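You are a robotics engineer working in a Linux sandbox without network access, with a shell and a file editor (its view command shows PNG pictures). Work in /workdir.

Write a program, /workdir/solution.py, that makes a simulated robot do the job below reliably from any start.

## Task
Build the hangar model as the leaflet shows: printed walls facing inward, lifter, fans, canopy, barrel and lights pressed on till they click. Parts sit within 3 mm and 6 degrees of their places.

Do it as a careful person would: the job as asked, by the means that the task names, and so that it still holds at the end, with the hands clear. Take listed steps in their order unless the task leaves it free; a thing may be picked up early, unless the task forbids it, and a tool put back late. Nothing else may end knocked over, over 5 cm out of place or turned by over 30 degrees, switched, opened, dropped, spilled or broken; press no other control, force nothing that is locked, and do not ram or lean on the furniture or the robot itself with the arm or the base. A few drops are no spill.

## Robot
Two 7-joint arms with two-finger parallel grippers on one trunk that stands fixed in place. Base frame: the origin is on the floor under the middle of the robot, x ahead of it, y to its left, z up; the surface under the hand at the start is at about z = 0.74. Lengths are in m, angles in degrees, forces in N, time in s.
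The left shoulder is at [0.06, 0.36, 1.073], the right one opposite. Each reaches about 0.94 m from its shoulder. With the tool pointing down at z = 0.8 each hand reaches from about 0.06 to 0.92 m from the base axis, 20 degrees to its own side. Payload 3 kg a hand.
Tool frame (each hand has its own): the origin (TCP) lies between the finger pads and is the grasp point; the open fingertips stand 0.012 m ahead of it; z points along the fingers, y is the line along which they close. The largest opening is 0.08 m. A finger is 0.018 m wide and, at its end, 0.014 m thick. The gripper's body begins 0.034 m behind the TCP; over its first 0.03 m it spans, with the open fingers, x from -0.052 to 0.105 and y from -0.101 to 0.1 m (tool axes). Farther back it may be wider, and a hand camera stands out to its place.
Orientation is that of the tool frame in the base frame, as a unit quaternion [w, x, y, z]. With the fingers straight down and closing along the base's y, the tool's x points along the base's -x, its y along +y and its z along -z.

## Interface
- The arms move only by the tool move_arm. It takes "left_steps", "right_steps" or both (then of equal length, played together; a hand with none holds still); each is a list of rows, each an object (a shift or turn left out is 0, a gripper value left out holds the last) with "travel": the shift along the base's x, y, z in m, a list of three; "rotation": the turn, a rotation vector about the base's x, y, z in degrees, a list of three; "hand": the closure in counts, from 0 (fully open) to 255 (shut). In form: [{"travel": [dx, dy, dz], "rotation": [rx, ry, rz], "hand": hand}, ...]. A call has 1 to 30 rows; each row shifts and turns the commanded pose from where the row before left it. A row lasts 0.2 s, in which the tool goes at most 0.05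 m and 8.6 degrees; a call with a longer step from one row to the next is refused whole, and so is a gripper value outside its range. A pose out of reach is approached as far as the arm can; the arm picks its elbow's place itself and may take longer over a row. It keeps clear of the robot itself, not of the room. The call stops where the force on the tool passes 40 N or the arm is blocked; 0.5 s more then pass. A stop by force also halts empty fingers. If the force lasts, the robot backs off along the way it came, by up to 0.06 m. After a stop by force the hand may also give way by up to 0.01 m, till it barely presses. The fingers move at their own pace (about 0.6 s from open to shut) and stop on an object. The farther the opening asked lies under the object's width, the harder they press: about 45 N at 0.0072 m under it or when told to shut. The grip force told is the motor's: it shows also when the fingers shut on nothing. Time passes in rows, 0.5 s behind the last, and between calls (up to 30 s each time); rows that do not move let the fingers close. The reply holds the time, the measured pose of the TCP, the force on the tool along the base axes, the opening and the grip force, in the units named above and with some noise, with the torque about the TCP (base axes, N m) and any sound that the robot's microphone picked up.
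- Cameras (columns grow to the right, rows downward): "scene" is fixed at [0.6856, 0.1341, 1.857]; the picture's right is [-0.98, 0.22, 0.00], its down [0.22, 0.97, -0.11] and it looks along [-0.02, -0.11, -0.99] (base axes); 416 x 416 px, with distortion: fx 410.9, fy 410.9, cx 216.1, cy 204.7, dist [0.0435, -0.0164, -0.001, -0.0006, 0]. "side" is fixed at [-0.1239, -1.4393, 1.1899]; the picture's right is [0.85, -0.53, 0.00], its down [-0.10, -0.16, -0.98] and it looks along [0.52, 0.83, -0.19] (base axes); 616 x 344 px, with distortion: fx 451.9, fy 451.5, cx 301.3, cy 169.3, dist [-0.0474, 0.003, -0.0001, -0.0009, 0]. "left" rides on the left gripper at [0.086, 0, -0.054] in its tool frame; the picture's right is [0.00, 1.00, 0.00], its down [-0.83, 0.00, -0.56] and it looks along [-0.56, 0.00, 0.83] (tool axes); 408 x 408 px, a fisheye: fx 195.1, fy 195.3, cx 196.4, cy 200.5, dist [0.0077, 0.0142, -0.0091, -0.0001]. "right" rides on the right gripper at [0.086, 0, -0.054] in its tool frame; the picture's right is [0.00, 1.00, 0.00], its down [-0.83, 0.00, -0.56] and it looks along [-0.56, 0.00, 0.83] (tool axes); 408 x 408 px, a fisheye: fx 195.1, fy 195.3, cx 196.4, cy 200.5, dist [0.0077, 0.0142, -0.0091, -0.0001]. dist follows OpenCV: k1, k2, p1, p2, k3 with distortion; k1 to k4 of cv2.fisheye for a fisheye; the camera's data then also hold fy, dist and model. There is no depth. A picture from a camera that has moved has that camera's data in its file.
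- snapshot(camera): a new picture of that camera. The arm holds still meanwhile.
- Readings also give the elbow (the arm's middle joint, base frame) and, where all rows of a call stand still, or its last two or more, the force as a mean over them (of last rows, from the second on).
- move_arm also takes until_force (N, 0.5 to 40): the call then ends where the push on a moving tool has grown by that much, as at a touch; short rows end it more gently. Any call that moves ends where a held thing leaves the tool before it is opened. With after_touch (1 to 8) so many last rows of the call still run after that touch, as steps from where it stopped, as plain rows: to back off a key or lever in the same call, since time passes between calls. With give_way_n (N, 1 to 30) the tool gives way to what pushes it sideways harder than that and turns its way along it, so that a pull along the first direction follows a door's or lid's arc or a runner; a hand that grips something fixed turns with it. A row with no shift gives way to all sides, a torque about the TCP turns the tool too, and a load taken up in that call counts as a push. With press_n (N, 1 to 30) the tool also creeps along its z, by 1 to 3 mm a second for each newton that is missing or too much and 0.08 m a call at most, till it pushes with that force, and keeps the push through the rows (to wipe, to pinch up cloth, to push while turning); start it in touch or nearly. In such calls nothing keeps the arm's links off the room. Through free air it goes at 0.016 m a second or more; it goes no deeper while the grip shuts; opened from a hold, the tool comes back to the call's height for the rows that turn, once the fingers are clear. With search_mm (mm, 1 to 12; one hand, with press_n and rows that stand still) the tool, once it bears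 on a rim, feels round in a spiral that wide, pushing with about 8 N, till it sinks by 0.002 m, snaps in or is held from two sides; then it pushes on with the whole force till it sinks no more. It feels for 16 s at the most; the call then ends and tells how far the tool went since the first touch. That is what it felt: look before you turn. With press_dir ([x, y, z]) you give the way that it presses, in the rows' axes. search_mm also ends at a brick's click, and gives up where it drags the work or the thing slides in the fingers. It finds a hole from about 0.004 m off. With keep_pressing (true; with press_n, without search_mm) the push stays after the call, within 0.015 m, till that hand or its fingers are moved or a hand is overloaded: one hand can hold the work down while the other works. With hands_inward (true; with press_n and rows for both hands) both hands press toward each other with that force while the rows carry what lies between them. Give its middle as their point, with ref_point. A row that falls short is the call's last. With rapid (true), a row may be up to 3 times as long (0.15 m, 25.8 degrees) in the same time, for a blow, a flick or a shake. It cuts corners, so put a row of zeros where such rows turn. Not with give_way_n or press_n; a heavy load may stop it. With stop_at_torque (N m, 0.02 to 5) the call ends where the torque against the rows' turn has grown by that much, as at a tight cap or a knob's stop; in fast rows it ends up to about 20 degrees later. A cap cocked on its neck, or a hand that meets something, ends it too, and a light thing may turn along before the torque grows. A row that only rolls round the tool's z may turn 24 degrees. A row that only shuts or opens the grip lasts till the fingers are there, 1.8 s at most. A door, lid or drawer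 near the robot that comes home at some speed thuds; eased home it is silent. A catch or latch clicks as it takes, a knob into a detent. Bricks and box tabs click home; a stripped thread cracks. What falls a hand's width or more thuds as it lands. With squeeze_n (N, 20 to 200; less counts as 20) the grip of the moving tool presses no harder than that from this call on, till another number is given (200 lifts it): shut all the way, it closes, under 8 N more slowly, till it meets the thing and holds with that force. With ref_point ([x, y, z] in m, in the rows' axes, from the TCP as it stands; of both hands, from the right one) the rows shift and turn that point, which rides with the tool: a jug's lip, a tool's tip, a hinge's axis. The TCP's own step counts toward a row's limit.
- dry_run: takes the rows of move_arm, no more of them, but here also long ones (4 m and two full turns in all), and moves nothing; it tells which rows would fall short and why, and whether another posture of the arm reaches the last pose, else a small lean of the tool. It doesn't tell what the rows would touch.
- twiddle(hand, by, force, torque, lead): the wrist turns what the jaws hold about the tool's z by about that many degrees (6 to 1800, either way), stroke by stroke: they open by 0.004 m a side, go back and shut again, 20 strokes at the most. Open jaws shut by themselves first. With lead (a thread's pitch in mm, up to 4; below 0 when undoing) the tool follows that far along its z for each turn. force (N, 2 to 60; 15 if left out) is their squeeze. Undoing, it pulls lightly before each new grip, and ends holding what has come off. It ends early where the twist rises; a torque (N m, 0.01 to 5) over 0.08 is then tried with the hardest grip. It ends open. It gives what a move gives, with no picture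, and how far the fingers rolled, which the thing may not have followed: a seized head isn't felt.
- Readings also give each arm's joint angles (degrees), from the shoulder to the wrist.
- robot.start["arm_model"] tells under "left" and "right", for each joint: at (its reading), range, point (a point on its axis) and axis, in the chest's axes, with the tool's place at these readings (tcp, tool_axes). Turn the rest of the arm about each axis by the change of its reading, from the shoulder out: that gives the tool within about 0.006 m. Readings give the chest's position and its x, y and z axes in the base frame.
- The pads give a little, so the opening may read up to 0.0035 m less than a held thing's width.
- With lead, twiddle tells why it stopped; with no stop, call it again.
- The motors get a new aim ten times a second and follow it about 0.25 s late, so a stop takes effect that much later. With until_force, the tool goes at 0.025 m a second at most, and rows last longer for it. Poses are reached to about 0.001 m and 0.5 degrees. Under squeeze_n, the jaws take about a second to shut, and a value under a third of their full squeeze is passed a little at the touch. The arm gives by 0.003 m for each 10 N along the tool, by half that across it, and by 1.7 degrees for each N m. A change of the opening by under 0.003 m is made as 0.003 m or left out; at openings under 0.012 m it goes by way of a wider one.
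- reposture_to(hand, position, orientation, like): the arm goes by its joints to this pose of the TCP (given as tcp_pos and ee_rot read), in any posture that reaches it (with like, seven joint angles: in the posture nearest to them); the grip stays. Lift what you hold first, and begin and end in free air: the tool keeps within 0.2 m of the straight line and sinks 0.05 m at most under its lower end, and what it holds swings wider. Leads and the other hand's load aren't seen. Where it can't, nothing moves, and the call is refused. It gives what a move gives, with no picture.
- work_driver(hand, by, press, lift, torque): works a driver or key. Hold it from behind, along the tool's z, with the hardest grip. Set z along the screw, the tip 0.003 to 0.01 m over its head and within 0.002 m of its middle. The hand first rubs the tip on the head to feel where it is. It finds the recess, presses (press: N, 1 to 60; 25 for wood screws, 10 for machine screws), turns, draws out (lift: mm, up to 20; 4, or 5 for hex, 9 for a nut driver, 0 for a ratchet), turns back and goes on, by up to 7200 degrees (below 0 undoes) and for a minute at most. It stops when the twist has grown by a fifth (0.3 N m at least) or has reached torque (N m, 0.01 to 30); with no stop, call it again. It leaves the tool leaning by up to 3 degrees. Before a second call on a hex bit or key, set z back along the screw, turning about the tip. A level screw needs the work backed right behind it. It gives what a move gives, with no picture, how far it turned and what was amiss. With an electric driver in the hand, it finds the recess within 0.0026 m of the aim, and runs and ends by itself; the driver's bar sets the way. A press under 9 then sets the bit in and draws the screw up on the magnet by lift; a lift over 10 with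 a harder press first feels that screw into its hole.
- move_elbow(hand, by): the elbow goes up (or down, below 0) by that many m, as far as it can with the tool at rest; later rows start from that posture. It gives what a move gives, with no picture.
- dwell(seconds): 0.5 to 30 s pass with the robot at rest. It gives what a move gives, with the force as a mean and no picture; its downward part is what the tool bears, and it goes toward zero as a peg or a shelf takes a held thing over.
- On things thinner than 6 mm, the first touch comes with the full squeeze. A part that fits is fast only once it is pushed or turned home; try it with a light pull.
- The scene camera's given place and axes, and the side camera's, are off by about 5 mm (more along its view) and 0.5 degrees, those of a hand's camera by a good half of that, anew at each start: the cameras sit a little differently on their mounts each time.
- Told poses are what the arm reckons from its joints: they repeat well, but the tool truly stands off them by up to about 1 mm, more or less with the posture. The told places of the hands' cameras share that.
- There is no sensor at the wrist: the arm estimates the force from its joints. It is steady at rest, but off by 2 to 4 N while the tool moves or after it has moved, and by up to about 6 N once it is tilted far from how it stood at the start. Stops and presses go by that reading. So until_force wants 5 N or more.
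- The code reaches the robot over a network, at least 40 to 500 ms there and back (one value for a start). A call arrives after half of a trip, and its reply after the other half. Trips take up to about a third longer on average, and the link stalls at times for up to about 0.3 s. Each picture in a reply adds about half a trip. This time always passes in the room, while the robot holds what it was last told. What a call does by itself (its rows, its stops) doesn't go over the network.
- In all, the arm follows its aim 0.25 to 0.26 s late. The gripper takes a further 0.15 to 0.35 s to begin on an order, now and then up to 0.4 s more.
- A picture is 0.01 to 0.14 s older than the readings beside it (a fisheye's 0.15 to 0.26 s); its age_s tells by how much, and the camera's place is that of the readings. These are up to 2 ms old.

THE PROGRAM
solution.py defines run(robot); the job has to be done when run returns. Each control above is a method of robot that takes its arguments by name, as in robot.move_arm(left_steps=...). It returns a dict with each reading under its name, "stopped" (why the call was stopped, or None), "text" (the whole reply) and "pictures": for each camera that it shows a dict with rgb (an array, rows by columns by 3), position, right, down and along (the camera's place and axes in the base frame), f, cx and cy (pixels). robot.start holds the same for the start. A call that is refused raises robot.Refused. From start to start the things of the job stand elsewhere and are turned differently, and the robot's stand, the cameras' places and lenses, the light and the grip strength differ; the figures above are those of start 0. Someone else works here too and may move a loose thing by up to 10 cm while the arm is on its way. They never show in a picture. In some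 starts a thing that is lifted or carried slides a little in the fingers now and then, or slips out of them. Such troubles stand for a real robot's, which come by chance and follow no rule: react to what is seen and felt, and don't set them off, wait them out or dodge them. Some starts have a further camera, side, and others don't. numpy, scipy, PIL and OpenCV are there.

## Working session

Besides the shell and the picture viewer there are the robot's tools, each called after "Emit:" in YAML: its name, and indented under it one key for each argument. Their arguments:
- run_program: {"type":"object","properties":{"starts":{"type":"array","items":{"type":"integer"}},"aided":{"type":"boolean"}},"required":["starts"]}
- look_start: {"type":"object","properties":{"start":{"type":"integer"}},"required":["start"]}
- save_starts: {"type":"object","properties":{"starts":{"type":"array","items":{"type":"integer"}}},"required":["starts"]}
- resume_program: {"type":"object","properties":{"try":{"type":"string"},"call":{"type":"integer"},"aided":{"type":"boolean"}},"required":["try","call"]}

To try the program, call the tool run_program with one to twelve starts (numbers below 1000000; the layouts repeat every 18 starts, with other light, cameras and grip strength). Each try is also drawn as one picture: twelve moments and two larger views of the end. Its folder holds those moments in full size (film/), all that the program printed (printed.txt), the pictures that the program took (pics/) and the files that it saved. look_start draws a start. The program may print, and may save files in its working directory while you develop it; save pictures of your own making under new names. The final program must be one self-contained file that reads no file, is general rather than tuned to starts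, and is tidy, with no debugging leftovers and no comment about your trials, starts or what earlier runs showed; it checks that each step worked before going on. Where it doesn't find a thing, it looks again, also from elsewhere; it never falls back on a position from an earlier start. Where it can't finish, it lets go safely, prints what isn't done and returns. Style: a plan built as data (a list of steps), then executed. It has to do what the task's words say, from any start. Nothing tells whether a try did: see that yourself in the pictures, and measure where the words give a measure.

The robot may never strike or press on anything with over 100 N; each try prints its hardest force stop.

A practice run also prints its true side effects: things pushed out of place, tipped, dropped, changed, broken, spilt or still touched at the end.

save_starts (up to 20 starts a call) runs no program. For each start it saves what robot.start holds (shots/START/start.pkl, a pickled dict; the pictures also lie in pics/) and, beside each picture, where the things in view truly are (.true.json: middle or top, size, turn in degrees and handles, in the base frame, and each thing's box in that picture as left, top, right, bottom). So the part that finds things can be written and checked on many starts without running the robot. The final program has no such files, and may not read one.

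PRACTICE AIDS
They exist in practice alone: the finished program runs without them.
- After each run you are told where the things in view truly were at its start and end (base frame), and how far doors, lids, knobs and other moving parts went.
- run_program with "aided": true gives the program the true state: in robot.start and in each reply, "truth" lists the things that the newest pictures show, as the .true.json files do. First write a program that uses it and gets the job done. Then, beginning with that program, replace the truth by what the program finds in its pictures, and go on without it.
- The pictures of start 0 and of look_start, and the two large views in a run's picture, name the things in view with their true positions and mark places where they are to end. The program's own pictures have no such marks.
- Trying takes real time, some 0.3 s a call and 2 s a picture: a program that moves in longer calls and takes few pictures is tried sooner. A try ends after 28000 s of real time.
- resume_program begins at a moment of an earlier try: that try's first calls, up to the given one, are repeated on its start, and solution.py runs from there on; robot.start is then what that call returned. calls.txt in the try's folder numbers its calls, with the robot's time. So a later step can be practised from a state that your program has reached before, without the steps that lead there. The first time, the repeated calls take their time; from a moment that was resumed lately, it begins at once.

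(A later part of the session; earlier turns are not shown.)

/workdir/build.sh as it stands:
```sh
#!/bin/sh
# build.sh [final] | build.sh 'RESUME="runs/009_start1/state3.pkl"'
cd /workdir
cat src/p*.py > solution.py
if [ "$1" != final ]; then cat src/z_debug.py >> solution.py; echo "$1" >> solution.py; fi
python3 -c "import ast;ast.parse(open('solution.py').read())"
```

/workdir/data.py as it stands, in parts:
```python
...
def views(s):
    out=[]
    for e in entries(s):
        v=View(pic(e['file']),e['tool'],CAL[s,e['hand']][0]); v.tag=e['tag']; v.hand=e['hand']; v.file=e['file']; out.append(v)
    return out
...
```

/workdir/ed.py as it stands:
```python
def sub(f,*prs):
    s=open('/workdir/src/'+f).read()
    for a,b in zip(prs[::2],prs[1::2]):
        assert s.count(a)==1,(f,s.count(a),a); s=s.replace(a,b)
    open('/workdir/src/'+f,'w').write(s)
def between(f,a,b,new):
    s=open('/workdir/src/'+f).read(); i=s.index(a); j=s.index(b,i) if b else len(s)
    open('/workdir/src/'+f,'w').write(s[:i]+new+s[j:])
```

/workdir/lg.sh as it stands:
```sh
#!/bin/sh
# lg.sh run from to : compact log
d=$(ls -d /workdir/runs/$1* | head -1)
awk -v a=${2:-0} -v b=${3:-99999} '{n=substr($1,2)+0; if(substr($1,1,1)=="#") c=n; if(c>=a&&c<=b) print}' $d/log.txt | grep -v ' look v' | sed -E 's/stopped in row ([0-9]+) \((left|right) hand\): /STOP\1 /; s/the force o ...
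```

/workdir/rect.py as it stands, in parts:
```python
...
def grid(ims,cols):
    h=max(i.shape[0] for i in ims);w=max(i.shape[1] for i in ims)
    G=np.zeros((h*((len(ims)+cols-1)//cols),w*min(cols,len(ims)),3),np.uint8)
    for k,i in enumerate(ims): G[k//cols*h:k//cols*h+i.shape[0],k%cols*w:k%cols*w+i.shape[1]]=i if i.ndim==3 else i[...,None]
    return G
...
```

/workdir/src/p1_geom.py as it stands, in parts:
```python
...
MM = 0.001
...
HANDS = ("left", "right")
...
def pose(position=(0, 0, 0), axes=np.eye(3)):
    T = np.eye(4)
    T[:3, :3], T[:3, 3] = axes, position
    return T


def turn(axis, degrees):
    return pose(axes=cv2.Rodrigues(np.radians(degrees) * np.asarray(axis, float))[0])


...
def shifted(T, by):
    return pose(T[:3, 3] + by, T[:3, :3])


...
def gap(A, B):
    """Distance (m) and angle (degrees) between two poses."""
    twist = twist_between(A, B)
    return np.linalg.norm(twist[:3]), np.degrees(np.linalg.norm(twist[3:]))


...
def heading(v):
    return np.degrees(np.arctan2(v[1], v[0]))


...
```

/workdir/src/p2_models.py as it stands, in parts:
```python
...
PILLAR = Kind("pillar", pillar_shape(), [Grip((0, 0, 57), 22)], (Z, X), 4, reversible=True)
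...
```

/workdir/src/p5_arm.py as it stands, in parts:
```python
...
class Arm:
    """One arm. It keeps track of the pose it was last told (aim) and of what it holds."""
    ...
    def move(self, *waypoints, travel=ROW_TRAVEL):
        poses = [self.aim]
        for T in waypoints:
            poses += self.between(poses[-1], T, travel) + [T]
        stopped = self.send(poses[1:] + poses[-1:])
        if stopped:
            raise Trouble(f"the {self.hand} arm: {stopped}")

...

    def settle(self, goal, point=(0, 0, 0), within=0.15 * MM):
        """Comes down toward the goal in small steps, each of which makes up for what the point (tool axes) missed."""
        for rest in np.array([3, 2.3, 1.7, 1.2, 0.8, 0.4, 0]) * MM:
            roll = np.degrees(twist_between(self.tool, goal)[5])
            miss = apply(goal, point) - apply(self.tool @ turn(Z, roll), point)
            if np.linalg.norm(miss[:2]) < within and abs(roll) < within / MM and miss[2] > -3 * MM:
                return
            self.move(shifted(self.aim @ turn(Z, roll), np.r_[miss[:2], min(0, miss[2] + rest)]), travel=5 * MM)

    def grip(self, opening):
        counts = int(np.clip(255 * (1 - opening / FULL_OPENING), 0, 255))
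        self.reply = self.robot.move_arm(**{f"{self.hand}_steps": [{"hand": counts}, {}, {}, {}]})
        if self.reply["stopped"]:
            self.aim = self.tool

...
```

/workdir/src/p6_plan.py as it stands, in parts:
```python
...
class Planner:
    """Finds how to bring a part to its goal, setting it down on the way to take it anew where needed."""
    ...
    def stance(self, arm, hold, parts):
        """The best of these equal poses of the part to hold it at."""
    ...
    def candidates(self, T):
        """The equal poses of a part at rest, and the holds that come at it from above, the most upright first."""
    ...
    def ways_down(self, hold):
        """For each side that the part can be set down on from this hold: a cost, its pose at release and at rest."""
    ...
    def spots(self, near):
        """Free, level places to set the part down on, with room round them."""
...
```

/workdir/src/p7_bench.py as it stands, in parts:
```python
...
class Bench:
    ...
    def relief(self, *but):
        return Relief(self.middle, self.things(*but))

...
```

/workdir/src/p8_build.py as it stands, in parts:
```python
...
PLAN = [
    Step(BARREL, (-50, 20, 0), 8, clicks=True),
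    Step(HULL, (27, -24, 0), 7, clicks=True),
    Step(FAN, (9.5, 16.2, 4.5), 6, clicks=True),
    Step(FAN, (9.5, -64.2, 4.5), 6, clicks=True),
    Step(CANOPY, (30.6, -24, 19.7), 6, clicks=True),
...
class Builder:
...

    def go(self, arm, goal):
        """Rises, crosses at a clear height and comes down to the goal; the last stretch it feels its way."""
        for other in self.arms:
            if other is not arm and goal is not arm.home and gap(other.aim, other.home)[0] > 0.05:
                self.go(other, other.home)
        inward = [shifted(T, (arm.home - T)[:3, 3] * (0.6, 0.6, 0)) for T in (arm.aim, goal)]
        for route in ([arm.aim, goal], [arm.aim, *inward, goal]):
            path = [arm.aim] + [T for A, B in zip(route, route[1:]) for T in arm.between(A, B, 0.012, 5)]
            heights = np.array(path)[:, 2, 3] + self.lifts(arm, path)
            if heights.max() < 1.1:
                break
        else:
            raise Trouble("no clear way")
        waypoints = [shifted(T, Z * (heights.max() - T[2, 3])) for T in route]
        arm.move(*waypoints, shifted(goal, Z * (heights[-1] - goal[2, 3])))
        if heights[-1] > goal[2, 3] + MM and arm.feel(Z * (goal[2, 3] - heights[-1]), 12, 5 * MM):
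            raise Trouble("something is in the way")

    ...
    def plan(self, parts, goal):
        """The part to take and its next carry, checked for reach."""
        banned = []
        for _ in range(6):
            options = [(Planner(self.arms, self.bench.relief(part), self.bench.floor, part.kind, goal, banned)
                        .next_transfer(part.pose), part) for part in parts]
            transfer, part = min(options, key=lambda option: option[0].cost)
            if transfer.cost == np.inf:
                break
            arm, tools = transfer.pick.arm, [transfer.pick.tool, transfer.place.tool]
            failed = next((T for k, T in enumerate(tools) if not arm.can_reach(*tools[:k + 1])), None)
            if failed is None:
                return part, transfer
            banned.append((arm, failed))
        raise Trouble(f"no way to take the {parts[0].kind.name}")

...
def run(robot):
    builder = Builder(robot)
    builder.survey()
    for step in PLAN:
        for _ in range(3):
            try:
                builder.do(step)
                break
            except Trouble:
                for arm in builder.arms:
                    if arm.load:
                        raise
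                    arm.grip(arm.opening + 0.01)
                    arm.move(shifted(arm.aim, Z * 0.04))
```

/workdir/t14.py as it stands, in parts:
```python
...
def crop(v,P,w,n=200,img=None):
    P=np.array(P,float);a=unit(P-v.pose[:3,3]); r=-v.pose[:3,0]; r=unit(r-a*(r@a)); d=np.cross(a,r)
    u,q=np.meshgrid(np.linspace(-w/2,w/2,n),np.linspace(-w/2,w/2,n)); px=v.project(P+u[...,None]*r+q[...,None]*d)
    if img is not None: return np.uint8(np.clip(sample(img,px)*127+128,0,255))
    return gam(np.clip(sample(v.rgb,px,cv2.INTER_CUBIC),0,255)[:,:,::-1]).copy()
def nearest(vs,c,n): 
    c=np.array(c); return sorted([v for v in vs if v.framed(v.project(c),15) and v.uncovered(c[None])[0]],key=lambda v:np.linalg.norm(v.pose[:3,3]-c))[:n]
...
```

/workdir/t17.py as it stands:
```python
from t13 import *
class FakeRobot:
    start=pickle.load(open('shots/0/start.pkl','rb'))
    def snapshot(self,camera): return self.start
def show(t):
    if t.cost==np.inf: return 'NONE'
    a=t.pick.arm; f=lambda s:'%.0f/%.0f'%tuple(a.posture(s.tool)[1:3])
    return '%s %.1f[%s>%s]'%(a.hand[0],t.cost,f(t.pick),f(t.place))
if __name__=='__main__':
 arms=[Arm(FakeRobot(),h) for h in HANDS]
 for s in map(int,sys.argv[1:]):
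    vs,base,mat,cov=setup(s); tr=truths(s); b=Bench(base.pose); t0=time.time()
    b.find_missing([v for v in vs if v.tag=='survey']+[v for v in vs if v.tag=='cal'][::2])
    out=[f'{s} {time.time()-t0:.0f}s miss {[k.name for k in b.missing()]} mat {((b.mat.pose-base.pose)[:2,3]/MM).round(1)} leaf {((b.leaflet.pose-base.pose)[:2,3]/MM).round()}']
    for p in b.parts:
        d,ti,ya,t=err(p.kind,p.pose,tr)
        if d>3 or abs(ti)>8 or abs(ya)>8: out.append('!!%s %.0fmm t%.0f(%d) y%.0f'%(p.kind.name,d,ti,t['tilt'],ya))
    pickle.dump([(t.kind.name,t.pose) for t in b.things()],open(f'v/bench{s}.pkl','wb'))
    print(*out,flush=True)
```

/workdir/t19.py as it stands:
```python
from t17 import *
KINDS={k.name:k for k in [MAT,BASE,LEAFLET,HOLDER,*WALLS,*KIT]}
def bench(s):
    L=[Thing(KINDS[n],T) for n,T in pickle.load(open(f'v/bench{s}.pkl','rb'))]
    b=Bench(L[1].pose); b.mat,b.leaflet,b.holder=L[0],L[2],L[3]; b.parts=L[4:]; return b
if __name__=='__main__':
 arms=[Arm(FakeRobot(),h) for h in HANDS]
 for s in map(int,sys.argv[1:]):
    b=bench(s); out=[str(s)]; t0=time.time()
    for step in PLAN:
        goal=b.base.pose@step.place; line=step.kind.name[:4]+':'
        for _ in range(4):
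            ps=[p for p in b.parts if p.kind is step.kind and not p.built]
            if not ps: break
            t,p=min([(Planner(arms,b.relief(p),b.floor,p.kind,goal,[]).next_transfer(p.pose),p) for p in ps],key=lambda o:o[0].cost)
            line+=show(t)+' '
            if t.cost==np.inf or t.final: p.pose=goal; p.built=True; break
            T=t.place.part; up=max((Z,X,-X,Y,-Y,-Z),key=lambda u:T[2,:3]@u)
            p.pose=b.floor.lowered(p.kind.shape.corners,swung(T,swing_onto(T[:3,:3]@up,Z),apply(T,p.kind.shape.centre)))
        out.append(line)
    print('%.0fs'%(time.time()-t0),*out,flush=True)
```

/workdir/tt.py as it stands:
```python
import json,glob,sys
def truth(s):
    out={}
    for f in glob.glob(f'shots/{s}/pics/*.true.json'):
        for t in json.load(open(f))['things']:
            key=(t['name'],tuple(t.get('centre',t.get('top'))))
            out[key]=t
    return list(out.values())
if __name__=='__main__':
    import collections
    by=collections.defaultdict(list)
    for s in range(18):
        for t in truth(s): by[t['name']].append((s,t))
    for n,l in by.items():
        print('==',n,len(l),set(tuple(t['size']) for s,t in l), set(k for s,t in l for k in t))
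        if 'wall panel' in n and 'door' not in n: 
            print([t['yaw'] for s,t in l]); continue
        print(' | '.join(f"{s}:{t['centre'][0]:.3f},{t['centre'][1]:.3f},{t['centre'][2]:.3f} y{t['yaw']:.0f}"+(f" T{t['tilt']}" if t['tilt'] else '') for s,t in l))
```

```bash
cd /workdir && ./lg.sh 011 280 449 150 | grep -v "plan" | awk '/ fit (pillar|canopy)\(|set_down/{p=1} /STEP|study|let_go/{p=0} p||/STEP|= \[|= True|= False|fit pick|dry/' | grep -v "sight [lr]"
```

```text
#283 STEP 4 canopy(30.6, -24, 19.7) clock 584
#285 = [canopy(652.3 -235.0 750.2 y171.7 t0.0) T3.8 right(652.3 -235.0 764.7 y-98.3 t0.0) c0.7 op42 > right(639.0 -120.3 800.4 y0.3 t0.1) c2.3 op42 Tr
#292 = False 1.3s
#292 = True 1.3s
#294 = [canopy(591.7 -249.0 750.1 y-176.8 t0.1) T2.6 right(589.9 -249.1 767.4 y-176.8 t10.0) c0.7 op36 > right(639.0 -122.1 803.3 y-89.7 t10.0) c1.0 o
#299 fit pick canopy (591.5 -248.7 750.1 y-176.7 t0.1) [0.18 -0.33 0.01 | -0.00 -0.01 0.10] 0.79
#303 fit canopy(30.6, -24, 19.7) right(639.0 -122.1 803.3 y-89.7 t10.0) c1.0 op36
#304 . r 20 [ 49.43 125.97 38.88] -> [ 639.2 -122.5 831.7] F [-0.2, -2.8, 0.6] op19.4 
#305 fit sight base (662.1 -88.4 765.8 y-90.0 t0.2) [-1.26 -0.81 -0.48 | 0.06 -0.07 -0.34] 0.69
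#305 fit sight canopy (639.0 -120.9 813.6 y-89.6 t0.3) [-0.14 -0.14 0.38 | -0.01 0.35 -0.01] 0.77
#306 . r 6 [ -0.9 1.41 -15.84] -> [ 638.4 -120.6 815.6] F [0.7, -2.2, -0.1] op19.4 
#307 fit sight base (662.2 -87.9 765.7 y-90.1 t0.2) [-0.45 0.12 -0.08 | -0.06 -0.02 -0.09] 0.69
#307 fit sight canopy (638.3 -119.0 797.5 y-90.2 t0.2) [-0.07 0.01 0.04 | -0.02 0.25 -0.02] 0.76
#308 . r 3 [-0.24 0.61 -1.57] -> [ 637.6 -120. 814.7] F [1.0, -2.9, -1.4] op19.4 
#309 . r 3 [ 0.56 0.01 -1.37] -> [ 639.3 -120.2 813.3] F [-1.1, -2.3, 0.0] op19.4 
#310 . r 3 [-1.14 0.21 -0.57] -> [ 637.9 -120.1 812.4] F [0.2, -1.6, -0.4] op19.4 
#311 . r 3 [ 0.26 0.11 -0.17] -> [ 637.8 -120.1 812.3] F [0.2, -1.6, -0.4] op19.4 
#312 . r 3 [ 0.36 0.11 -0.47] -> [ 638.5 -119.5 811.2] F [-0.9, -1.2, 0.0] op19.4 
#313 . r 3 [-0.33 -0.49 0. ] -> [ 638.1 -120.3 811.5] F [0.0, -0.8, 0.0] op19.4 
#314 . r 3 [ 0.06 0.31 -0.47] -> [ 638.1 -120.3 811.5] F [0.0, -0.9, 0.0] op19.4 
#315 . r 12 [ 0. 0. -11.96] uf=8 -> [ 638.4 -120.1 809.1] F [-1.8, -1.9, 1.7] op19.4 STOP7 force
#316 . r 10 [0. 0. 0.] press_n=10 search_mm=3  -> [ 638. -121.3 807. ] F [-0.4, -0.4, 0.3] op19.4 STOP10 sank
#317 . r 8 [ 0. 0. -7.46] uf=8 -> [ 638. -121.3 807. ] F [-1.3, -0.9, 0.6] op19.4 STOP6 force
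#318 . r 21 [ 0. 0. -20.] uf=30 -> [ 638.2 -121.1 803.9] F [-1.1, -0.1, 2.7] op19.4 snap STOP19 force
#320 STEP 5 pillar(-95, -35, 0) clock 659
#322 = [pillar(592.6 280.0 749.8 y-15.7 t0.1) T1.3 left(592.5 279.9 815.3 y164.3 t0.1) c0.5 op38 > left(627.3 7.3 831.0 y179.9 t0.2) c0.7 op38 True] 0
#330 = True 0.8s
#332 = [pillar(592.5 280.3 749.9 y74.2 t0.0) T1.3 left(592.5 280.4 815.4 y164.2 t0.0) c0.5 op38 > left(627.3 7.3 831.0 y179.9 t0.2) c0.7 op38 True] 0.
#337 fit pick pillar (592.6 280.1 749.9 y-16.2 t0.0) [0.23 -0.14 -0.07 | 0.01 -0.00 -0.36] 0.73
#341 fit pillar(-95, -35, 0) left(627.3 7.3 831.0 y179.9 t0.2) c0.7 op38
#342 . l 16 [ 34.14 -273.3 102.22] -> [627.1 6.5 942.4] F [-0.1, -0.6, 0.3] op21.6 
#343 fit sight base (663.6 -88.8 766.1 y-90.2 t0.1) [0.85 1.44 0.40 | -0.05 0.08 -0.08] 0.58
#343 fit sight pillar (627.6 6.4 877.0 y-0.1 t0.4) [0.10 0.16 -0.02 | 0.06 0.06 0.02] 0.79
#344 . l 5 [ 1.46 -1. -14.42] -> [628.3 5.3 927.6] F [0.8, -0.3, -0.4] op21.6 
#345 fit sight base (662.9 -88.9 765.7 y-90.2 t0.0) [0.15 -0.71 -0.41 | -0.05 0.01 0.05] 0.60
#345 fit sight pillar (628.7 5.2 862.0 y-0.1 t0.2) [0.07 0.04 -0.13 | 0.05 0.07 0.05] 0.77
#346 . l 3 [-0.55 0.95 -2.87] -> [627.8 6.2 924.6] F [0.9, -0.3, -0.4] op21.6 
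#347 . l 3 [-0.05 0.05 -0.57] -> [627.8 6.2 924.6] F [0.8, -0.1, -0.8] op21.6 
#348 . l 27 [ 0. 0. -97.37] uf=8 -> [628.6 6.4 831.5] F [-0.6, 0.5, 0.3] op21.6 STOP27 force
#350 STEP 6 pillar(-95, 60, 0) clock 717
#352 = [pillar(542.8 -79.3 749.3 y-107.6 t0.2) T1.6 left(543.1 -79.2 814.8 y162.4 t0.2) c0.6 op38 > left(723.1 6.0 831.2 y179.8 t0.0) c0.9 op38 True] 
#360 = True 1.3s
#361 dry left hand would fall short: row 2 (row 2: the arm would meet the other arm; short by 0.139 m and 6.0 degrees; no clear posture reaches the la
#362 dry left hand would fall short: row 3 (row 3: the arm would meet the other arm; short by 0.138 m and 31.0 degrees; no clear posture reaches the l
#364 = [pillar(543.0 -78.5 749.5 y71.7 t0.0) T1.7 right(543.0 -78.5 815.0 y-108.3 t0.0) c0.6 op38 > right(723.1 6.0 831.2 y179.8 t0.0) c1.0 op38 True]
#369 fit pick pillar (543.0 -78.9 749.6 y72.7 t0.0) [-0.31 -0.10 0.03 | 0.00 0.01 0.96] 0.71
#373 fit pillar(-95, 60, 0) right(723.1 6.0 831.2 y179.8 t0.0) c1.0 op38
#374 . r 18 [179.01 85.18 101.63] -> [722.8 6. 942.3] F [-0.8, -0.7, -1.6] op21.6 
#375 fit sight base (663.0 -88.9 765.4 y-90.1 t0.1) [-0.00 0.06 -0.35 | -0.04 -0.10 0.03] 0.66
#375 fit sight pillar (723.5 6.3 876.8 y-0.2 t0.1) [0.20 0.45 0.28 | 0.18 0.13 -0.05] 0.76
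#376 . r 6 [ -0.3 -0.09 -15.84] -> [722.2 5.7 926.3] F [0.3, -1.9, 0.5] op21.6 
#377 fit sight base (663.0 -88.8 765.3 y-90.0 t0.2) [-0.08 0.04 -0.06 | 0.00 -0.08 0.15] 0.68
#377 fit sight pillar (723.0 6.0 860.7 y-0.1 t0.2) [0.12 0.02 -0.10 | 0.00 0.09 -0.00] 0.78
#378 . r 3 [-0.05 0.15 -2.29] -> [722.4 5.9 923.8] F [0.2, -2.9, -0.1] op21.6 
#379 . r 3 [-0.25 -0.05 -0.49] -> [722.2 5.8 922.8] F [1.1, -2.3, 0.1] op21.6 
#380 . r 27 [ 0. 0. -96.29] uf=8 -> [722.4 6.7 831.4] F [1.2, -1.2, 0.8] op21.6 STOP27 force
#382 STEP 7 pillar(0, 60, 0) clock 778
#384 = [pillar(663.0 105.1 750.0 y86.1 t0.2) T2.2 right(662.8 105.0 817.5 y-93.9 t0.2) c1.2 op38 > right(723.0 -88.6 832.8 y-180.0 t0.2) c0.7 op38 Tru
#392 = True 0.8s
#393 dry right hand would fall short: row 2 (row 2: the arm would meet the other arm; short by 0.188 m and 30.0 degrees; no clear posture reaches the 
#395 = [pillar(662.7 105.1 750.0 y-3.5 t0.0) T3.6 left(662.8 106.9 817.3 y86.4 t10.0) c1.0 op38 > left(721.2 -88.6 832.6 y-179.9 t10.0) c1.6 op38 True
#400 fit pick pillar (662.6 104.8 750.1 y-94.3 t0.0) [0.33 -0.08 0.12 | 0.01 0.02 -0.74] 0.73
#404 fit pillar(0, 60, 0) left(721.2 -88.6 832.6 y-179.9 t10.0) c1.6 op38
#405 . l 22 [ 57.93 -195.44 101.05] -> [720.6 -89.8 943.2] F [0.3, 1.0, 0.6] op21.6 
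#406 fit sight base (663.4 -88.7 765.6 y-90.2 t0.0) [-0.17 0.36 0.27 | -0.02 0.21 -0.21] 0.68
#406 fit sight pillar (722.8 -90.3 876.3 y0.2 t0.4) [0.22 -0.37 -0.09 | -0.29 -0.01 0.06] 0.76
#407 . l 5 [ 0.18 -0.24 -14.66] -> [720.8 -89.6 927.9] F [1.5, -0.2, -0.8] op21.6 
#408 fit sight base (663.6 -88.6 765.6 y-90.2 t0.0) [-0.11 0.21 -0.00 | 0.03 -0.00 -0.06] 0.70
#408 fit sight pillar (723.4 -89.8 860.9 y-0.4 t0.3) [0.03 -0.09 -0.07 | -0.13 0.07 0.02] 0.77
#409 . l 3 [ 0.19 0.97 -1.87] -> [720.6 -89.3 926.5] F [0.9, -0.5, 0.0] op21.6 
#410 . l 3 [ 0.39 0.67 -1.17] -> [721.6 -88.7 925. ] F [0.8, -0.3, -0.6] op21.6 
#411 . l 3 [-0.61 0.07 -0.27] -> [720.9 -87.6 925.1] F [1.7, -0.5, 0.1] op21.6 
#412 . l 3 [ 0.09 -1.03 -0.87] -> [720.7 -89.1 924. ] F [-0.1, 0.5, -0.6] op21.6 
#413 . l 3 [ 0.29 0.29 -0.17] -> [720.8 -89.1 924.1] F [-0.9, 0.2, -0.5] op21.6 
#414 . l 3 [ 0.19 0.47 -0.67] -> [721.7 -88.6 922.9] F [-0.3, -0.1, -0.1] op21.6 
#415 . l 3 [-0.71 -0.03 0. ] -> [720. -88.6 923.1] F [0.3, -0.1, -0.1] op21.6 
#416 . l 27 [ 0. 0. -94.56] uf=8 -> [721.1 -88.4 832.9] F [1.6, 2.1, 1.0] op21.6 STOP27 force
#418 STEP 8 pillar(95, 60, 0) clock 848
#420 = [pillar(722.6 264.1 749.8 y128.7 t0.1) T2.5 left(722.6 264.1 810.3 y128.7 t0.1) c0.7 op38 > left(412.2 45.5 801.0 y135.0 t0.0) c0.4 op38 False]
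#427 = True 1.3s
#429 = [pillar(722.6 264.2 749.9 y37.8 t0.0) T2.5 left(722.6 264.2 810.4 y127.8 t0.0) c0.7 op38 > left(412.2 45.5 801.0 y135.0 t0.0) c0.4 op38 False] 
#434 fit pick pillar (722.7 264.2 749.9 y128.2 t0.0) [-0.10 -0.05 -0.02 | -0.00 -0.01 0.34] 0.67
#438 set_down left(412.2 45.5 801.0 y135.0 t0.0) c0.4 op38
#439 . l 20 [-311.6 -219.75 -19.07] -> [411.4 44.5 816. ] F [0.4, 0.6, -1.0] op22.0 
#440 . l 11 [ 0. 0. -16.] uf=6 -> [412.1 44.9 800.1] F [0.4, 0.7, 0.4] op22.0 STOP11 force
#443 dry right hand would fall short: row 2 (row 2: the arm would meet the other arm; short by 0.106 m and 11.0 degrees; no clear posture reaches the 
#444 dry right hand would fall short: row 4 (row 4: the arm would meet the other arm; short by 0.104 m and 32.0 degrees; no clear posture reaches the 
#445 dry right hand would fall short: row 2 (row 2: the arm would meet the other arm; short by 0.106 m and 11.0 degrees; no clear posture reaches the 
#446 dry right hand would fall short: row 4, 5, 6 (row 4: the arm would meet the other arm; short by 0.005 m and 3.0 degrees; no clear posture reaches
#447 dry right hand would fall short: row 2 (row 2: the arm would meet the other arm; short by 0.056 m and 6.0 degrees; no clear posture reaches the l
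#448 dry right hand would fall short: row 4 (row 4: the arm would meet the other arm; short by 0.061 m and 19.0 degrees; no clear posture reaches the 
```

```bash
cd /workdir && python3 - <<'E'
from ed import *
sub('p5_arm.py','within=0.15 * MM','within=0.25 * MM','for rest in np.array([3, 2.3, 1.7, 1.2, 0.8, 0.4, 0]) * MM:','for rest, gain in ((3 * MM, 1), (2 * MM, 0.7), (1.3 * MM, 0.6), (0.6 * MM, 0.6), (0, 0.6)):',
'self.move(shifted(self.aim @ turn(Z, roll), np.r_[miss[:2], min(0, miss[2] + rest)]), travel=5 * MM)','self.move(shifted(self.aim @ turn(Z, gain * roll), np.r_[gain * miss[:2], min(0, miss[2] + rest)]))')
sub('p8_build.py','''        for other in self.arms:
            if other is not arm and goal is not arm.home and gap(other.aim, other.home)[0] > 0.05:
                self.go(other, other.home)
''','''        if goal is not arm.home:
            self.make_way_for(arm)
''','''    def go(self''','''    def make_way_for(self, arm):
        for other in self.arms:
            if other is not arm and gap(other.aim, other.home)[0] > 0.05:
                self.go(other, other.home)

    def go(self''','''            failed = next''','''            self.make_way_for(arm)
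            failed = next''','''                    arm.grip(arm.opening + 0.01)
                    arm.move(shifted(arm.aim, Z * 0.04))
''','''                    if arm.aim[2, 3] < 0.9:
                        arm.grip(arm.opening + 0.01)
                        arm.move(shifted(arm.aim, Z * 0.04))
        else:
            return
''')
E
./build.sh 'RESUME="runs/011_start1/state8_418.pkl"'
```

```text
(no output)
```

Emit:
resume_program:
  try: "011_start1"
  call: 418
  aided: true

```text
start 1: the program ran to its end; ended at 1325 s after 249 calls; force stops 0; side effects: none; picture: runs/012_start1/film.png
truly, at the start (base frame, m): grooved pillar middle [0.662, 0.105, 0.785], turned 86.0 degrees; grooved pillar middle [0.543, -0.079, 0.785], turned 163.0 degrees; grooved pillar middle [0.592, 0.28, 0.785], turned -16.0 degrees; grooved pillar middle [0.722, 0.264, 0.785], turned -52.0 degrees; door wall panel middle [0.646, 0.185, 0.79], turned -90.0 degrees; pipe wall panel middle [0.698, 0.185, 0.79], turned -90.0 degrees; window wall panel middle [0.75, 0.185, 0.79], turned -90.0 degrees; corner rail middle [0.735, -0.365, 0.755], turned -90.0 degrees; warning light middle [0.641, -0.288, 0.76], turned -86.0 degrees; warning light middle [0.576, -0.441, 0.76], turned -121.0 degrees; lifter hull middle [0.561, -0.297, 0.763], turned 29.0 degrees; cockpit canopy middle [0.652, -0.235, 0.757], turned 172.0 degrees; fuel barrel middle [0.703, -0.44, 0.765], turned -90.0 degrees; lift fan middle [0.604, -0.5, 0.747], turned -67.0 degrees; lift fan middle [0.706, -0.502, 0.746], turned 170.0 degrees; slotted wall holder middle [0.698, 0.185, 0.76], turned -90.0 degrees
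truly, at the end (base frame, m): grooved pillar middle [0.723, -0.089, 0.801], turned -176.0 degrees; grooved pillar middle [0.723, 0.006, 0.801], turned 90.0 degrees; grooved pillar middle [0.628, 0.006, 0.801], turned -1.0 degrees; grooved pillar middle [0.723, -0.183, 0.801], turned -92.0 degrees; door wall panel middle [0.723, -0.136, 0.8], turned -90.0 degrees; pipe wall panel middle [0.676, 0.006, 0.8], turned 0.0 degrees; window wall panel middle [0.723, -0.042, 0.8], turned -90.0 degrees; corner rail middle [0.676, -0.088, 0.841], turned -90.0 degrees; warning light middle [0.628, 0.007, 0.856], turned -69.0 degrees; warning light middle [0.722, -0.184, 0.856], turned -102.0 degrees; lifter hull middle [0.639, -0.115, 0.779], turned -90.0 degrees; cockpit canopy middle [0.639, -0.12, 0.793], turned -90.0 degrees; fuel barrel middle [0.683, -0.038, 0.781], turned 10.0 degrees; lift fan middle [0.598, -0.098, 0.778], turned 18.0 degrees; lift fan middle [0.68, -0.098, 0.778], turned 83.0 degrees; hangar base middle [0.663, -0.088, 0.802], turned -90.0 degrees
calls 667 views 53 clock 1324.6 real 584 cpu 13
```

```bash
cd /workdir && ./lg.sh 012 470 700 140 | grep -v "plan" | awk '/ fit [a-z ]*\(-?[0-9.]*,|set_down/{p=1} /STEP|study|let_go/{p=0} p||/STEP|= False|fit pick|dry|hand=255/' | grep -v "sight [lr][ei][fg][th]t* *$\| [lr] [356] \["
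```

```text
#476 STEP 9 window wall(-47.5, 60, 0) clock 964
#493 fit pick window wall (750.5 184.9 755.6 y-90.0 t0.0) [-0.29 0.02 0.04 | -0.00 0.00 0.19] 0.72
#496 . l 4 [0. 0. 0.] hand=255 -> [750.3 184.8 815.4] F [0.2, 0.1, -0.5] op3.3 
#497 fit window wall(-47.5, 60, 0) left(722.6 -41.2 824.4 y89.9 t0.0) c1.5 op19
#498 . l 15 [ -28.52 -226.8 86.76] -> [721.6 -42.1 926.6] F [0.5, -0.1, 0.4] op3.3 
#500 fit sight base (662.8 -88.9 765.1 y-90.3 t0.1) [0.24 0.25 0.30 | 0.01 -0.11 -0.17] 0.60
#500 fit sight window wall (721.8 -42.3 857.0 y-90.5 t0.1) [-0.16 0.15 0.65 | -0.02 0.23 -0.09] 0.74
#502 fit sight base (663.0 -88.8 765.3 y-90.3 t0.1) [-0.02 0.17 0.12 | 0.03 0.05 -0.00] 0.56
#502 fit sight window wall (722.2 -42.9 841.1 y-90.5 t0.2) [-0.16 -0.07 0.14 | -0.07 0.02 0.00] 0.70
#508 . l 27 [ 0. 0. -75.24] uf=8 -> [723.6 -41.6 825.4] F [-0.7, -1.2, 0.3] op3.3 STOP27 force
#510 STEP 10 pipe wall(-95, 12.5, 0) clock 1029
#526 fit pick pipe wall (698.6 184.8 755.6 y-90.2 t0.0) [0.02 0.09 0.04 | -0.01 0.00 -0.03] 0.77
#529 . l 4 [0. 0. 0.] hand=255 -> [698.3 185. 815.5] F [1.5, -0.3, 0.0] op2.6 
#530 fit pipe wall(-95, 12.5, 0) left(675.9 6.2 824.7 y179.7 t0.1) c0.7 op19
#531 . l 20 [ -22.96 -179.98 87.34] -> [675.5 4.8 927.9] F [0.7, -1.2, -0.1] op3.3 
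#533 fit sight base (663.0 -88.6 765.4 y-90.2 t0.0) [-0.26 0.05 0.10 | -0.03 0.05 0.07] 0.64
#533 fit sight pipe wall (675.9 4.7 856.7 y-0.9 t0.5) [-0.05 0.03 0.12 | -0.07 -0.03 -0.02] 0.77
#535 fit sight base (663.6 -88.6 765.6 y-90.2 t0.1) [0.01 0.60 0.20 | 0.05 -0.00 0.02] 0.67
#535 fit sight pipe wall (676.1 5.1 841.7 y-0.5 t0.2) [-0.14 0.08 0.10 | 0.09 -0.00 0.02] 0.80
#538 . l 27 [ 0. 0. -77.27] uf=8 -> [676.2 6.1 825.8] F [0.0, 0.2, 0.0] op3.3 STOP27 force
#540 STEP 11 door wall(47.5, 60, 0) clock 1085
#556 fit pick door wall (645.3 185.8 755.6 y-90.0 t0.0) [-0.82 -1.13 0.02 | 0.00 -0.00 0.12] 0.90
#559 . r 4 [0. 0. 0.] hand=255 -> [645.7 185. 814.9] F [-1.8, -1.4, -1.6] op3.3 
#560 fit door wall(47.5, 60, 0) right(723.4 -136.9 825.1 y-90.2 t10.0) c1.0 op19
#561 . r 18 [ 77.55 -321.44 87.82] -> [ 724.2 -135.8 927. ] F [-0.9, -2.6, -0.1] op3.3 
#563 fit sight base (661.8 -88.5 765.3 y-90.1 t0.1) [-0.09 -1.85 -0.28 | -0.05 -0.04 0.07] 0.58
#563 fit sight door wall (722.7 -136.5 857.9 y-90.3 t1.3) [0.84 -0.19 0.53 | 0.04 -0.69 0.03] 0.89
#565 fit sight base (662.8 -88.5 765.2 y-90.2 t0.0) [-0.04 0.99 -0.11 | 0.01 0.07 -0.06] 0.64
#565 fit sight door wall (722.0 -135.7 841.5 y-90.3 t0.6) [0.27 -0.11 0.11 | -0.08 -0.08 0.05] 0.88
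#567 . r 27 [ 0. 0. -78.33] uf=8 -> [ 723.3 -136.2 824.6] F [-1.2, -4.2, 8.2] op3.3 
#569 STEP 12 rail(0, 12.5, 70) clock 1148
#585 fit pick rail (735.6 -364.8 750.2 y-89.9 t0.0) [-0.29 -0.40 0.20 | 0.01 -0.00 -0.18] 0.77
#588 . r 4 [0. 0. 0.] hand=255 -> [ 783.2 -395. 765.9] F [-0.3, -3.0, -0.8] op21.3 
#589 fit rail(0, 12.5, 70) right(722.6 -118.7 850.7 y-90.2 t0.0) c0.8 op38
#590 . r 17 [-61.27 276.66 100.28] -> [ 721.8 -118.4 890.5] F [0.0, -3.4, -2.9] op21.3 
#591 fit sight base (662.2 -88.2 765.2 y-90.0 t0.1) [-0.25 -0.56 -0.02 | 0.02 -0.02 0.16] 0.69
#591 fit sight rail (674.2 -88.3 875.2 y-90.0 t0.5) [0.24 -0.19 0.21 | 0.00 -0.35 0.13] 0.89
#593 fit sight base (662.4 -88.4 765.6 y-90.1 t0.0) [0.19 0.23 0.45 | -0.04 -0.04 -0.06] 0.72
#593 fit sight rail (673.9 -88.5 860.3 y-90.0 t0.5) [0.04 -0.06 0.06 | 0.01 -0.01 0.03] 0.89
#599 . r 26 [ 0. 0. -25.13] uf=8 -> [ 722.9 -118. 851.6] F [-0.7, -1.5, -0.6] op21.3 STOP26 force
#601 STEP 13 light(95, 60, 80) clock 1208
#617 fit pick light (576.3 -441.0 749.9 y175.8 t0.0) [-0.05 0.07 0.07 | -0.01 -0.02 -1.18] 0.75
#620 . r 4 [0. 0. 0.] hand=255 -> [ 576.1 -441. 766.2] F [-1.3, -1.9, -0.4] op15.6 
#621 fit light(95, 60, 80) right(722.3 -183.4 862.2 y-165.1 t0.0) c0.6 op32
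#622 . r 17 [144.82 256.91 102.17] -> [ 721.5 -184.4 892.9] F [-0.7, -2.0, -1.6] op15.6 
#623 fit sight base (662.5 -88.2 765.4 y-90.1 t0.1) [-0.15 0.10 -0.16 | 0.03 0.10 0.00] 0.69
#623 fit sight light (721.6 -184.2 876.8 y-165.4 t0.5) [-0.11 -0.11 0.33 | 0.01 -0.12 0.00] 0.87
#625 fit sight base (662.5 -88.3 765.4 y-90.1 t0.1) [0.00 -0.09 -0.09 | 0.01 0.02 0.00] 0.69
#625 fit sight light (721.6 -183.8 861.6 y-165.4 t0.6) [0.00 -0.06 -0.03 | -0.00 -0.09 0.00] 0.84
#631 . r 15 [ 0. 0. -14.02] uf=8 -> [ 722.6 -183.1 867. ] F [-0.7, -1.5, -0.6] op15.6 STOP12 force
#632 . r 21 [ 0. 0. -20.] uf=30 -> [ 722.6 -183.3 861.8] F [-0.8, 0.2, 4.3] op15.6 snap STOP21 force
#634 STEP 14 light(-95, -35, 80) clock 1268
#650 fit pick light (641.2 -287.9 749.8 y12.9 t0.0) [0.15 0.02 -0.12 | -0.01 0.01 1.14] 0.75
#653 . r 4 [0. 0. 0.] hand=255 -> [ 640.8 -288.3 766.2] F [-0.6, -1.7, 0.6] op15.8 
#654 fit light(-95, -35, 80) right(627.5 6.7 861.9 y-150.1 t0.1) c0.6 op32
#655 . r 17 [-15.12 294.12 101.12] -> [625.7 6. 891.9] F [0.9, -1.0, 0.8] op15.8 
#656 fit sight base (662.9 -88.2 765.8 y-89.9 t0.1) [-0.05 0.42 0.40 | -0.00 -0.07 0.19] 0.67
#656 fit sight light (626.0 6.5 875.8 y29.8 t0.4) [0.07 0.18 0.24 | 0.01 0.08 0.00] 0.85
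#658 fit sight base (663.1 -88.2 765.8 y-89.9 t0.0) [0.03 0.22 0.09 | -0.03 -0.01 -0.02] 0.68
#658 fit sight light (626.3 6.3 861.0 y29.8 t0.4) [0.01 0.01 -0.05 | -0.00 0.05 0.00] 0.77
#664 . r 15 [ 0. 0. -14.29] uf=8 -> [627.9 6.8 867.9] F [-1.6, -2.1, 0.5] op15.8 STOP10 force
#665 . r 21 [ 0. 0. -20.] uf=30 -> [627.8 7.1 861.2] F [-8.0, -7.4, 26.0] op15.8 snap 
```

View /workdir/runs/012_start1/film.png

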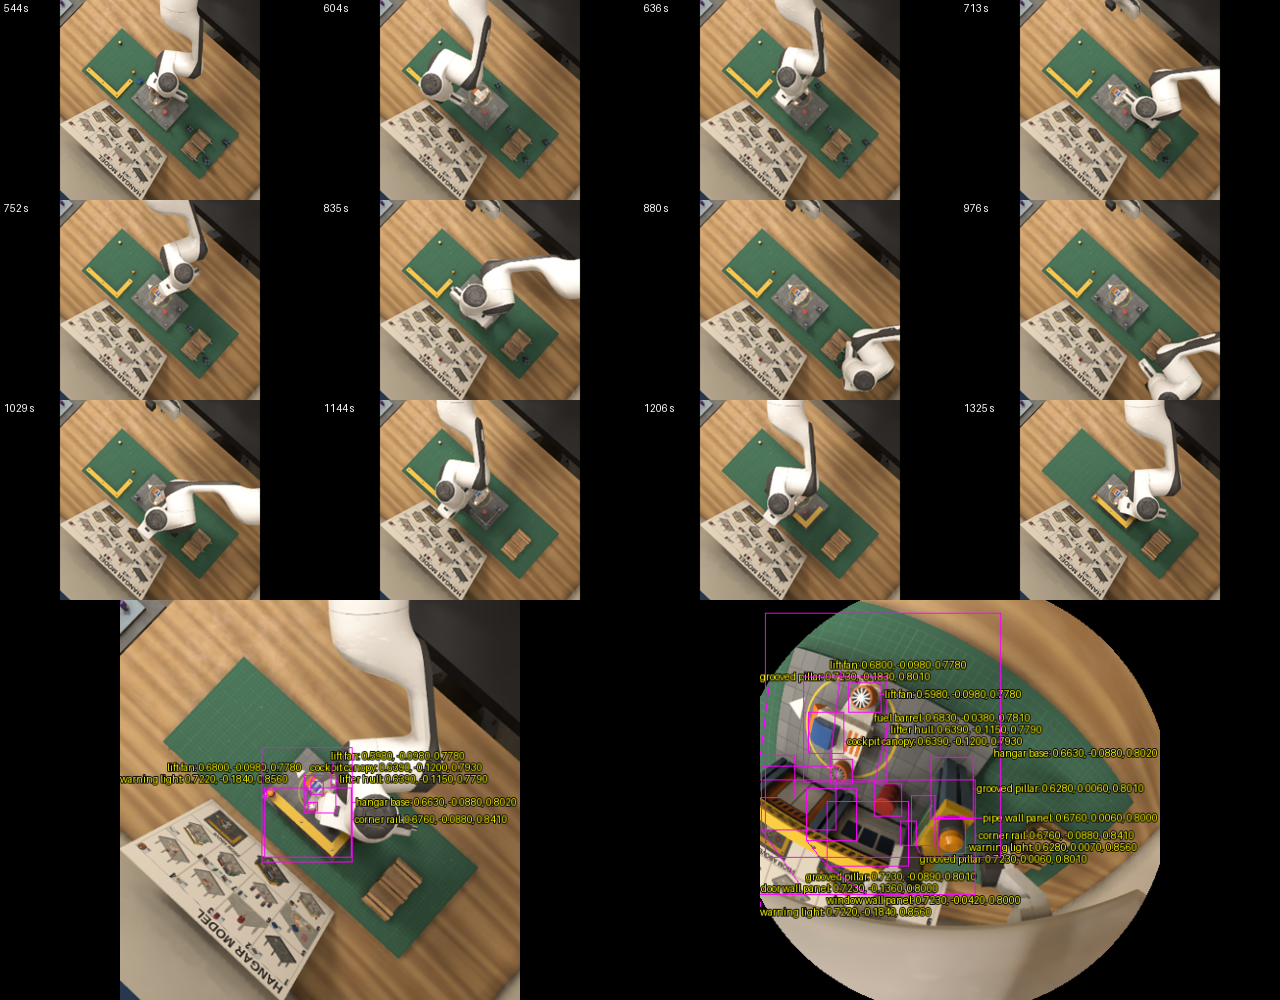

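```bash
cd /workdir
cat > t20.py <<'E'
from t19 import *
ims=[]
for s in (2,4,11,13):
    b=bench(s); r=b.relief(); im=cv2.applyColorMap(np.uint8(np.clip((r.maps[0]-.74)/.12,0,1)**.6*255),cv2.COLORMAP_VIRIDIS)
    ims.append(cv2.resize(im[100:][::-1,::-1],None,fx=.7,fy=.7,interpolation=cv2.INTER_AREA))
cv2.imwrite('v/a.png',grid(ims,2))
E
python3 t20.py
```

```text
(no output)
```

View /workdir/v/a.png

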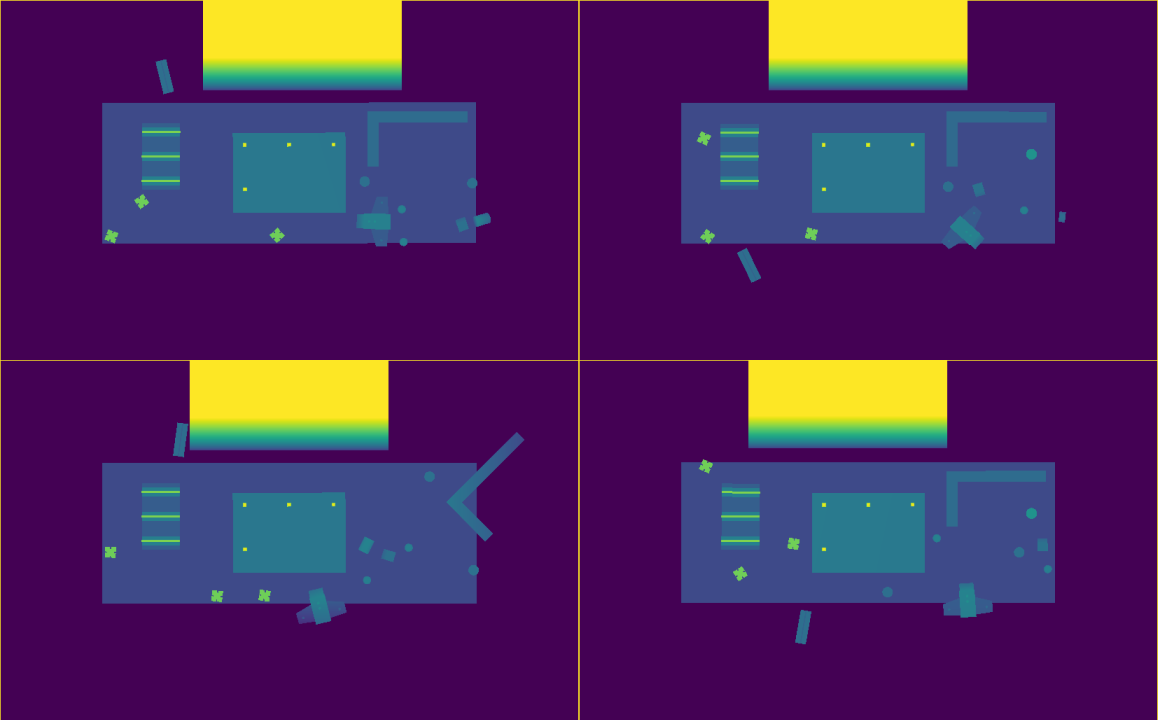

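```bash
cd /workdir && cat > t20.py <<'E'
from t19 import *
from t14 import crop,nearest
ims=[]
for s in (11,2):
    b=bench(s); vs=views(s); p=[p for p in b.parts if p.kind is PILLAR and abs(p.pose[2,2])<.5][0]
    print(s,p.centre,heading(p.pose[:,2]),b.leaflet.pose[:3,3])
    for v in nearest(vs,p.centre,3):
        im=crop(v,p.centre+(0,-.02,.02),.2,400)
        ims.append(im)
cv2.imwrite('v/a.png',grid(ims,3))
import tt
for s in range(18):
    T=tt.truth(s); h=[t for t in T if 'holder' in t['name']][0]['centre']; bx,by=h[0]-.035,h[1]-.275
    print(s,[(round((t['centre'][0]-bx)*1e3),round((t['centre'][1]-by)*1e3),t['tilt']) for t in T if 'pillar' in t['name'] and t['tilt']>5])
arms=[Arm(FakeRobot(),h) for h in HANDS]
b=bench(4); p=[p for p in b.parts if p.kind is PILLAR and abs(p.pose[2,2])<.5][0]
pl=Planner(arms,b.relief(p),b.floor,PILLAR,b.base.pose@PLAN[8].place,[]); print(p.pose,pl.spots(p.pose[:3,3]))
parts,holds=pl.candidates(p.pose); print([(round(h.grasp[2,2],2),round(pl.stance(arms[0],h,parts).cost,1),list(pl.ways_down(h))) for h in holds[::6]])
E
python3 t20.py
```

```text
11 [0.862  0.1934 0.7504] -7.696730179448286 [ 0.8408 -0.0394  0.74  ]
2 [0.8687 0.2267 0.7512] 13.68847051451086 [ 0.8408 -0.0679  0.74  ]
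0 [(211, 314, 90)]
1 []
2 [(206, 267, 90)]
3 [(-153, 448, 90), (-32, 463, 90)]
4 [(-198, 254, 90)]Traceback (most recent call last):
  File "/workdir/t20.py", line 13, in <module>
    T=tt.truth(s); h=[t for t in T if 'holder' in t['name']][0]['centre']; bx,by=h[0]-.035,h[1]-.275
                     ~~~~~~~~~~~~~~~~~~~~~~~~~~~~~~~~~~~~~~~^^^
IndexError: list index out of range
```

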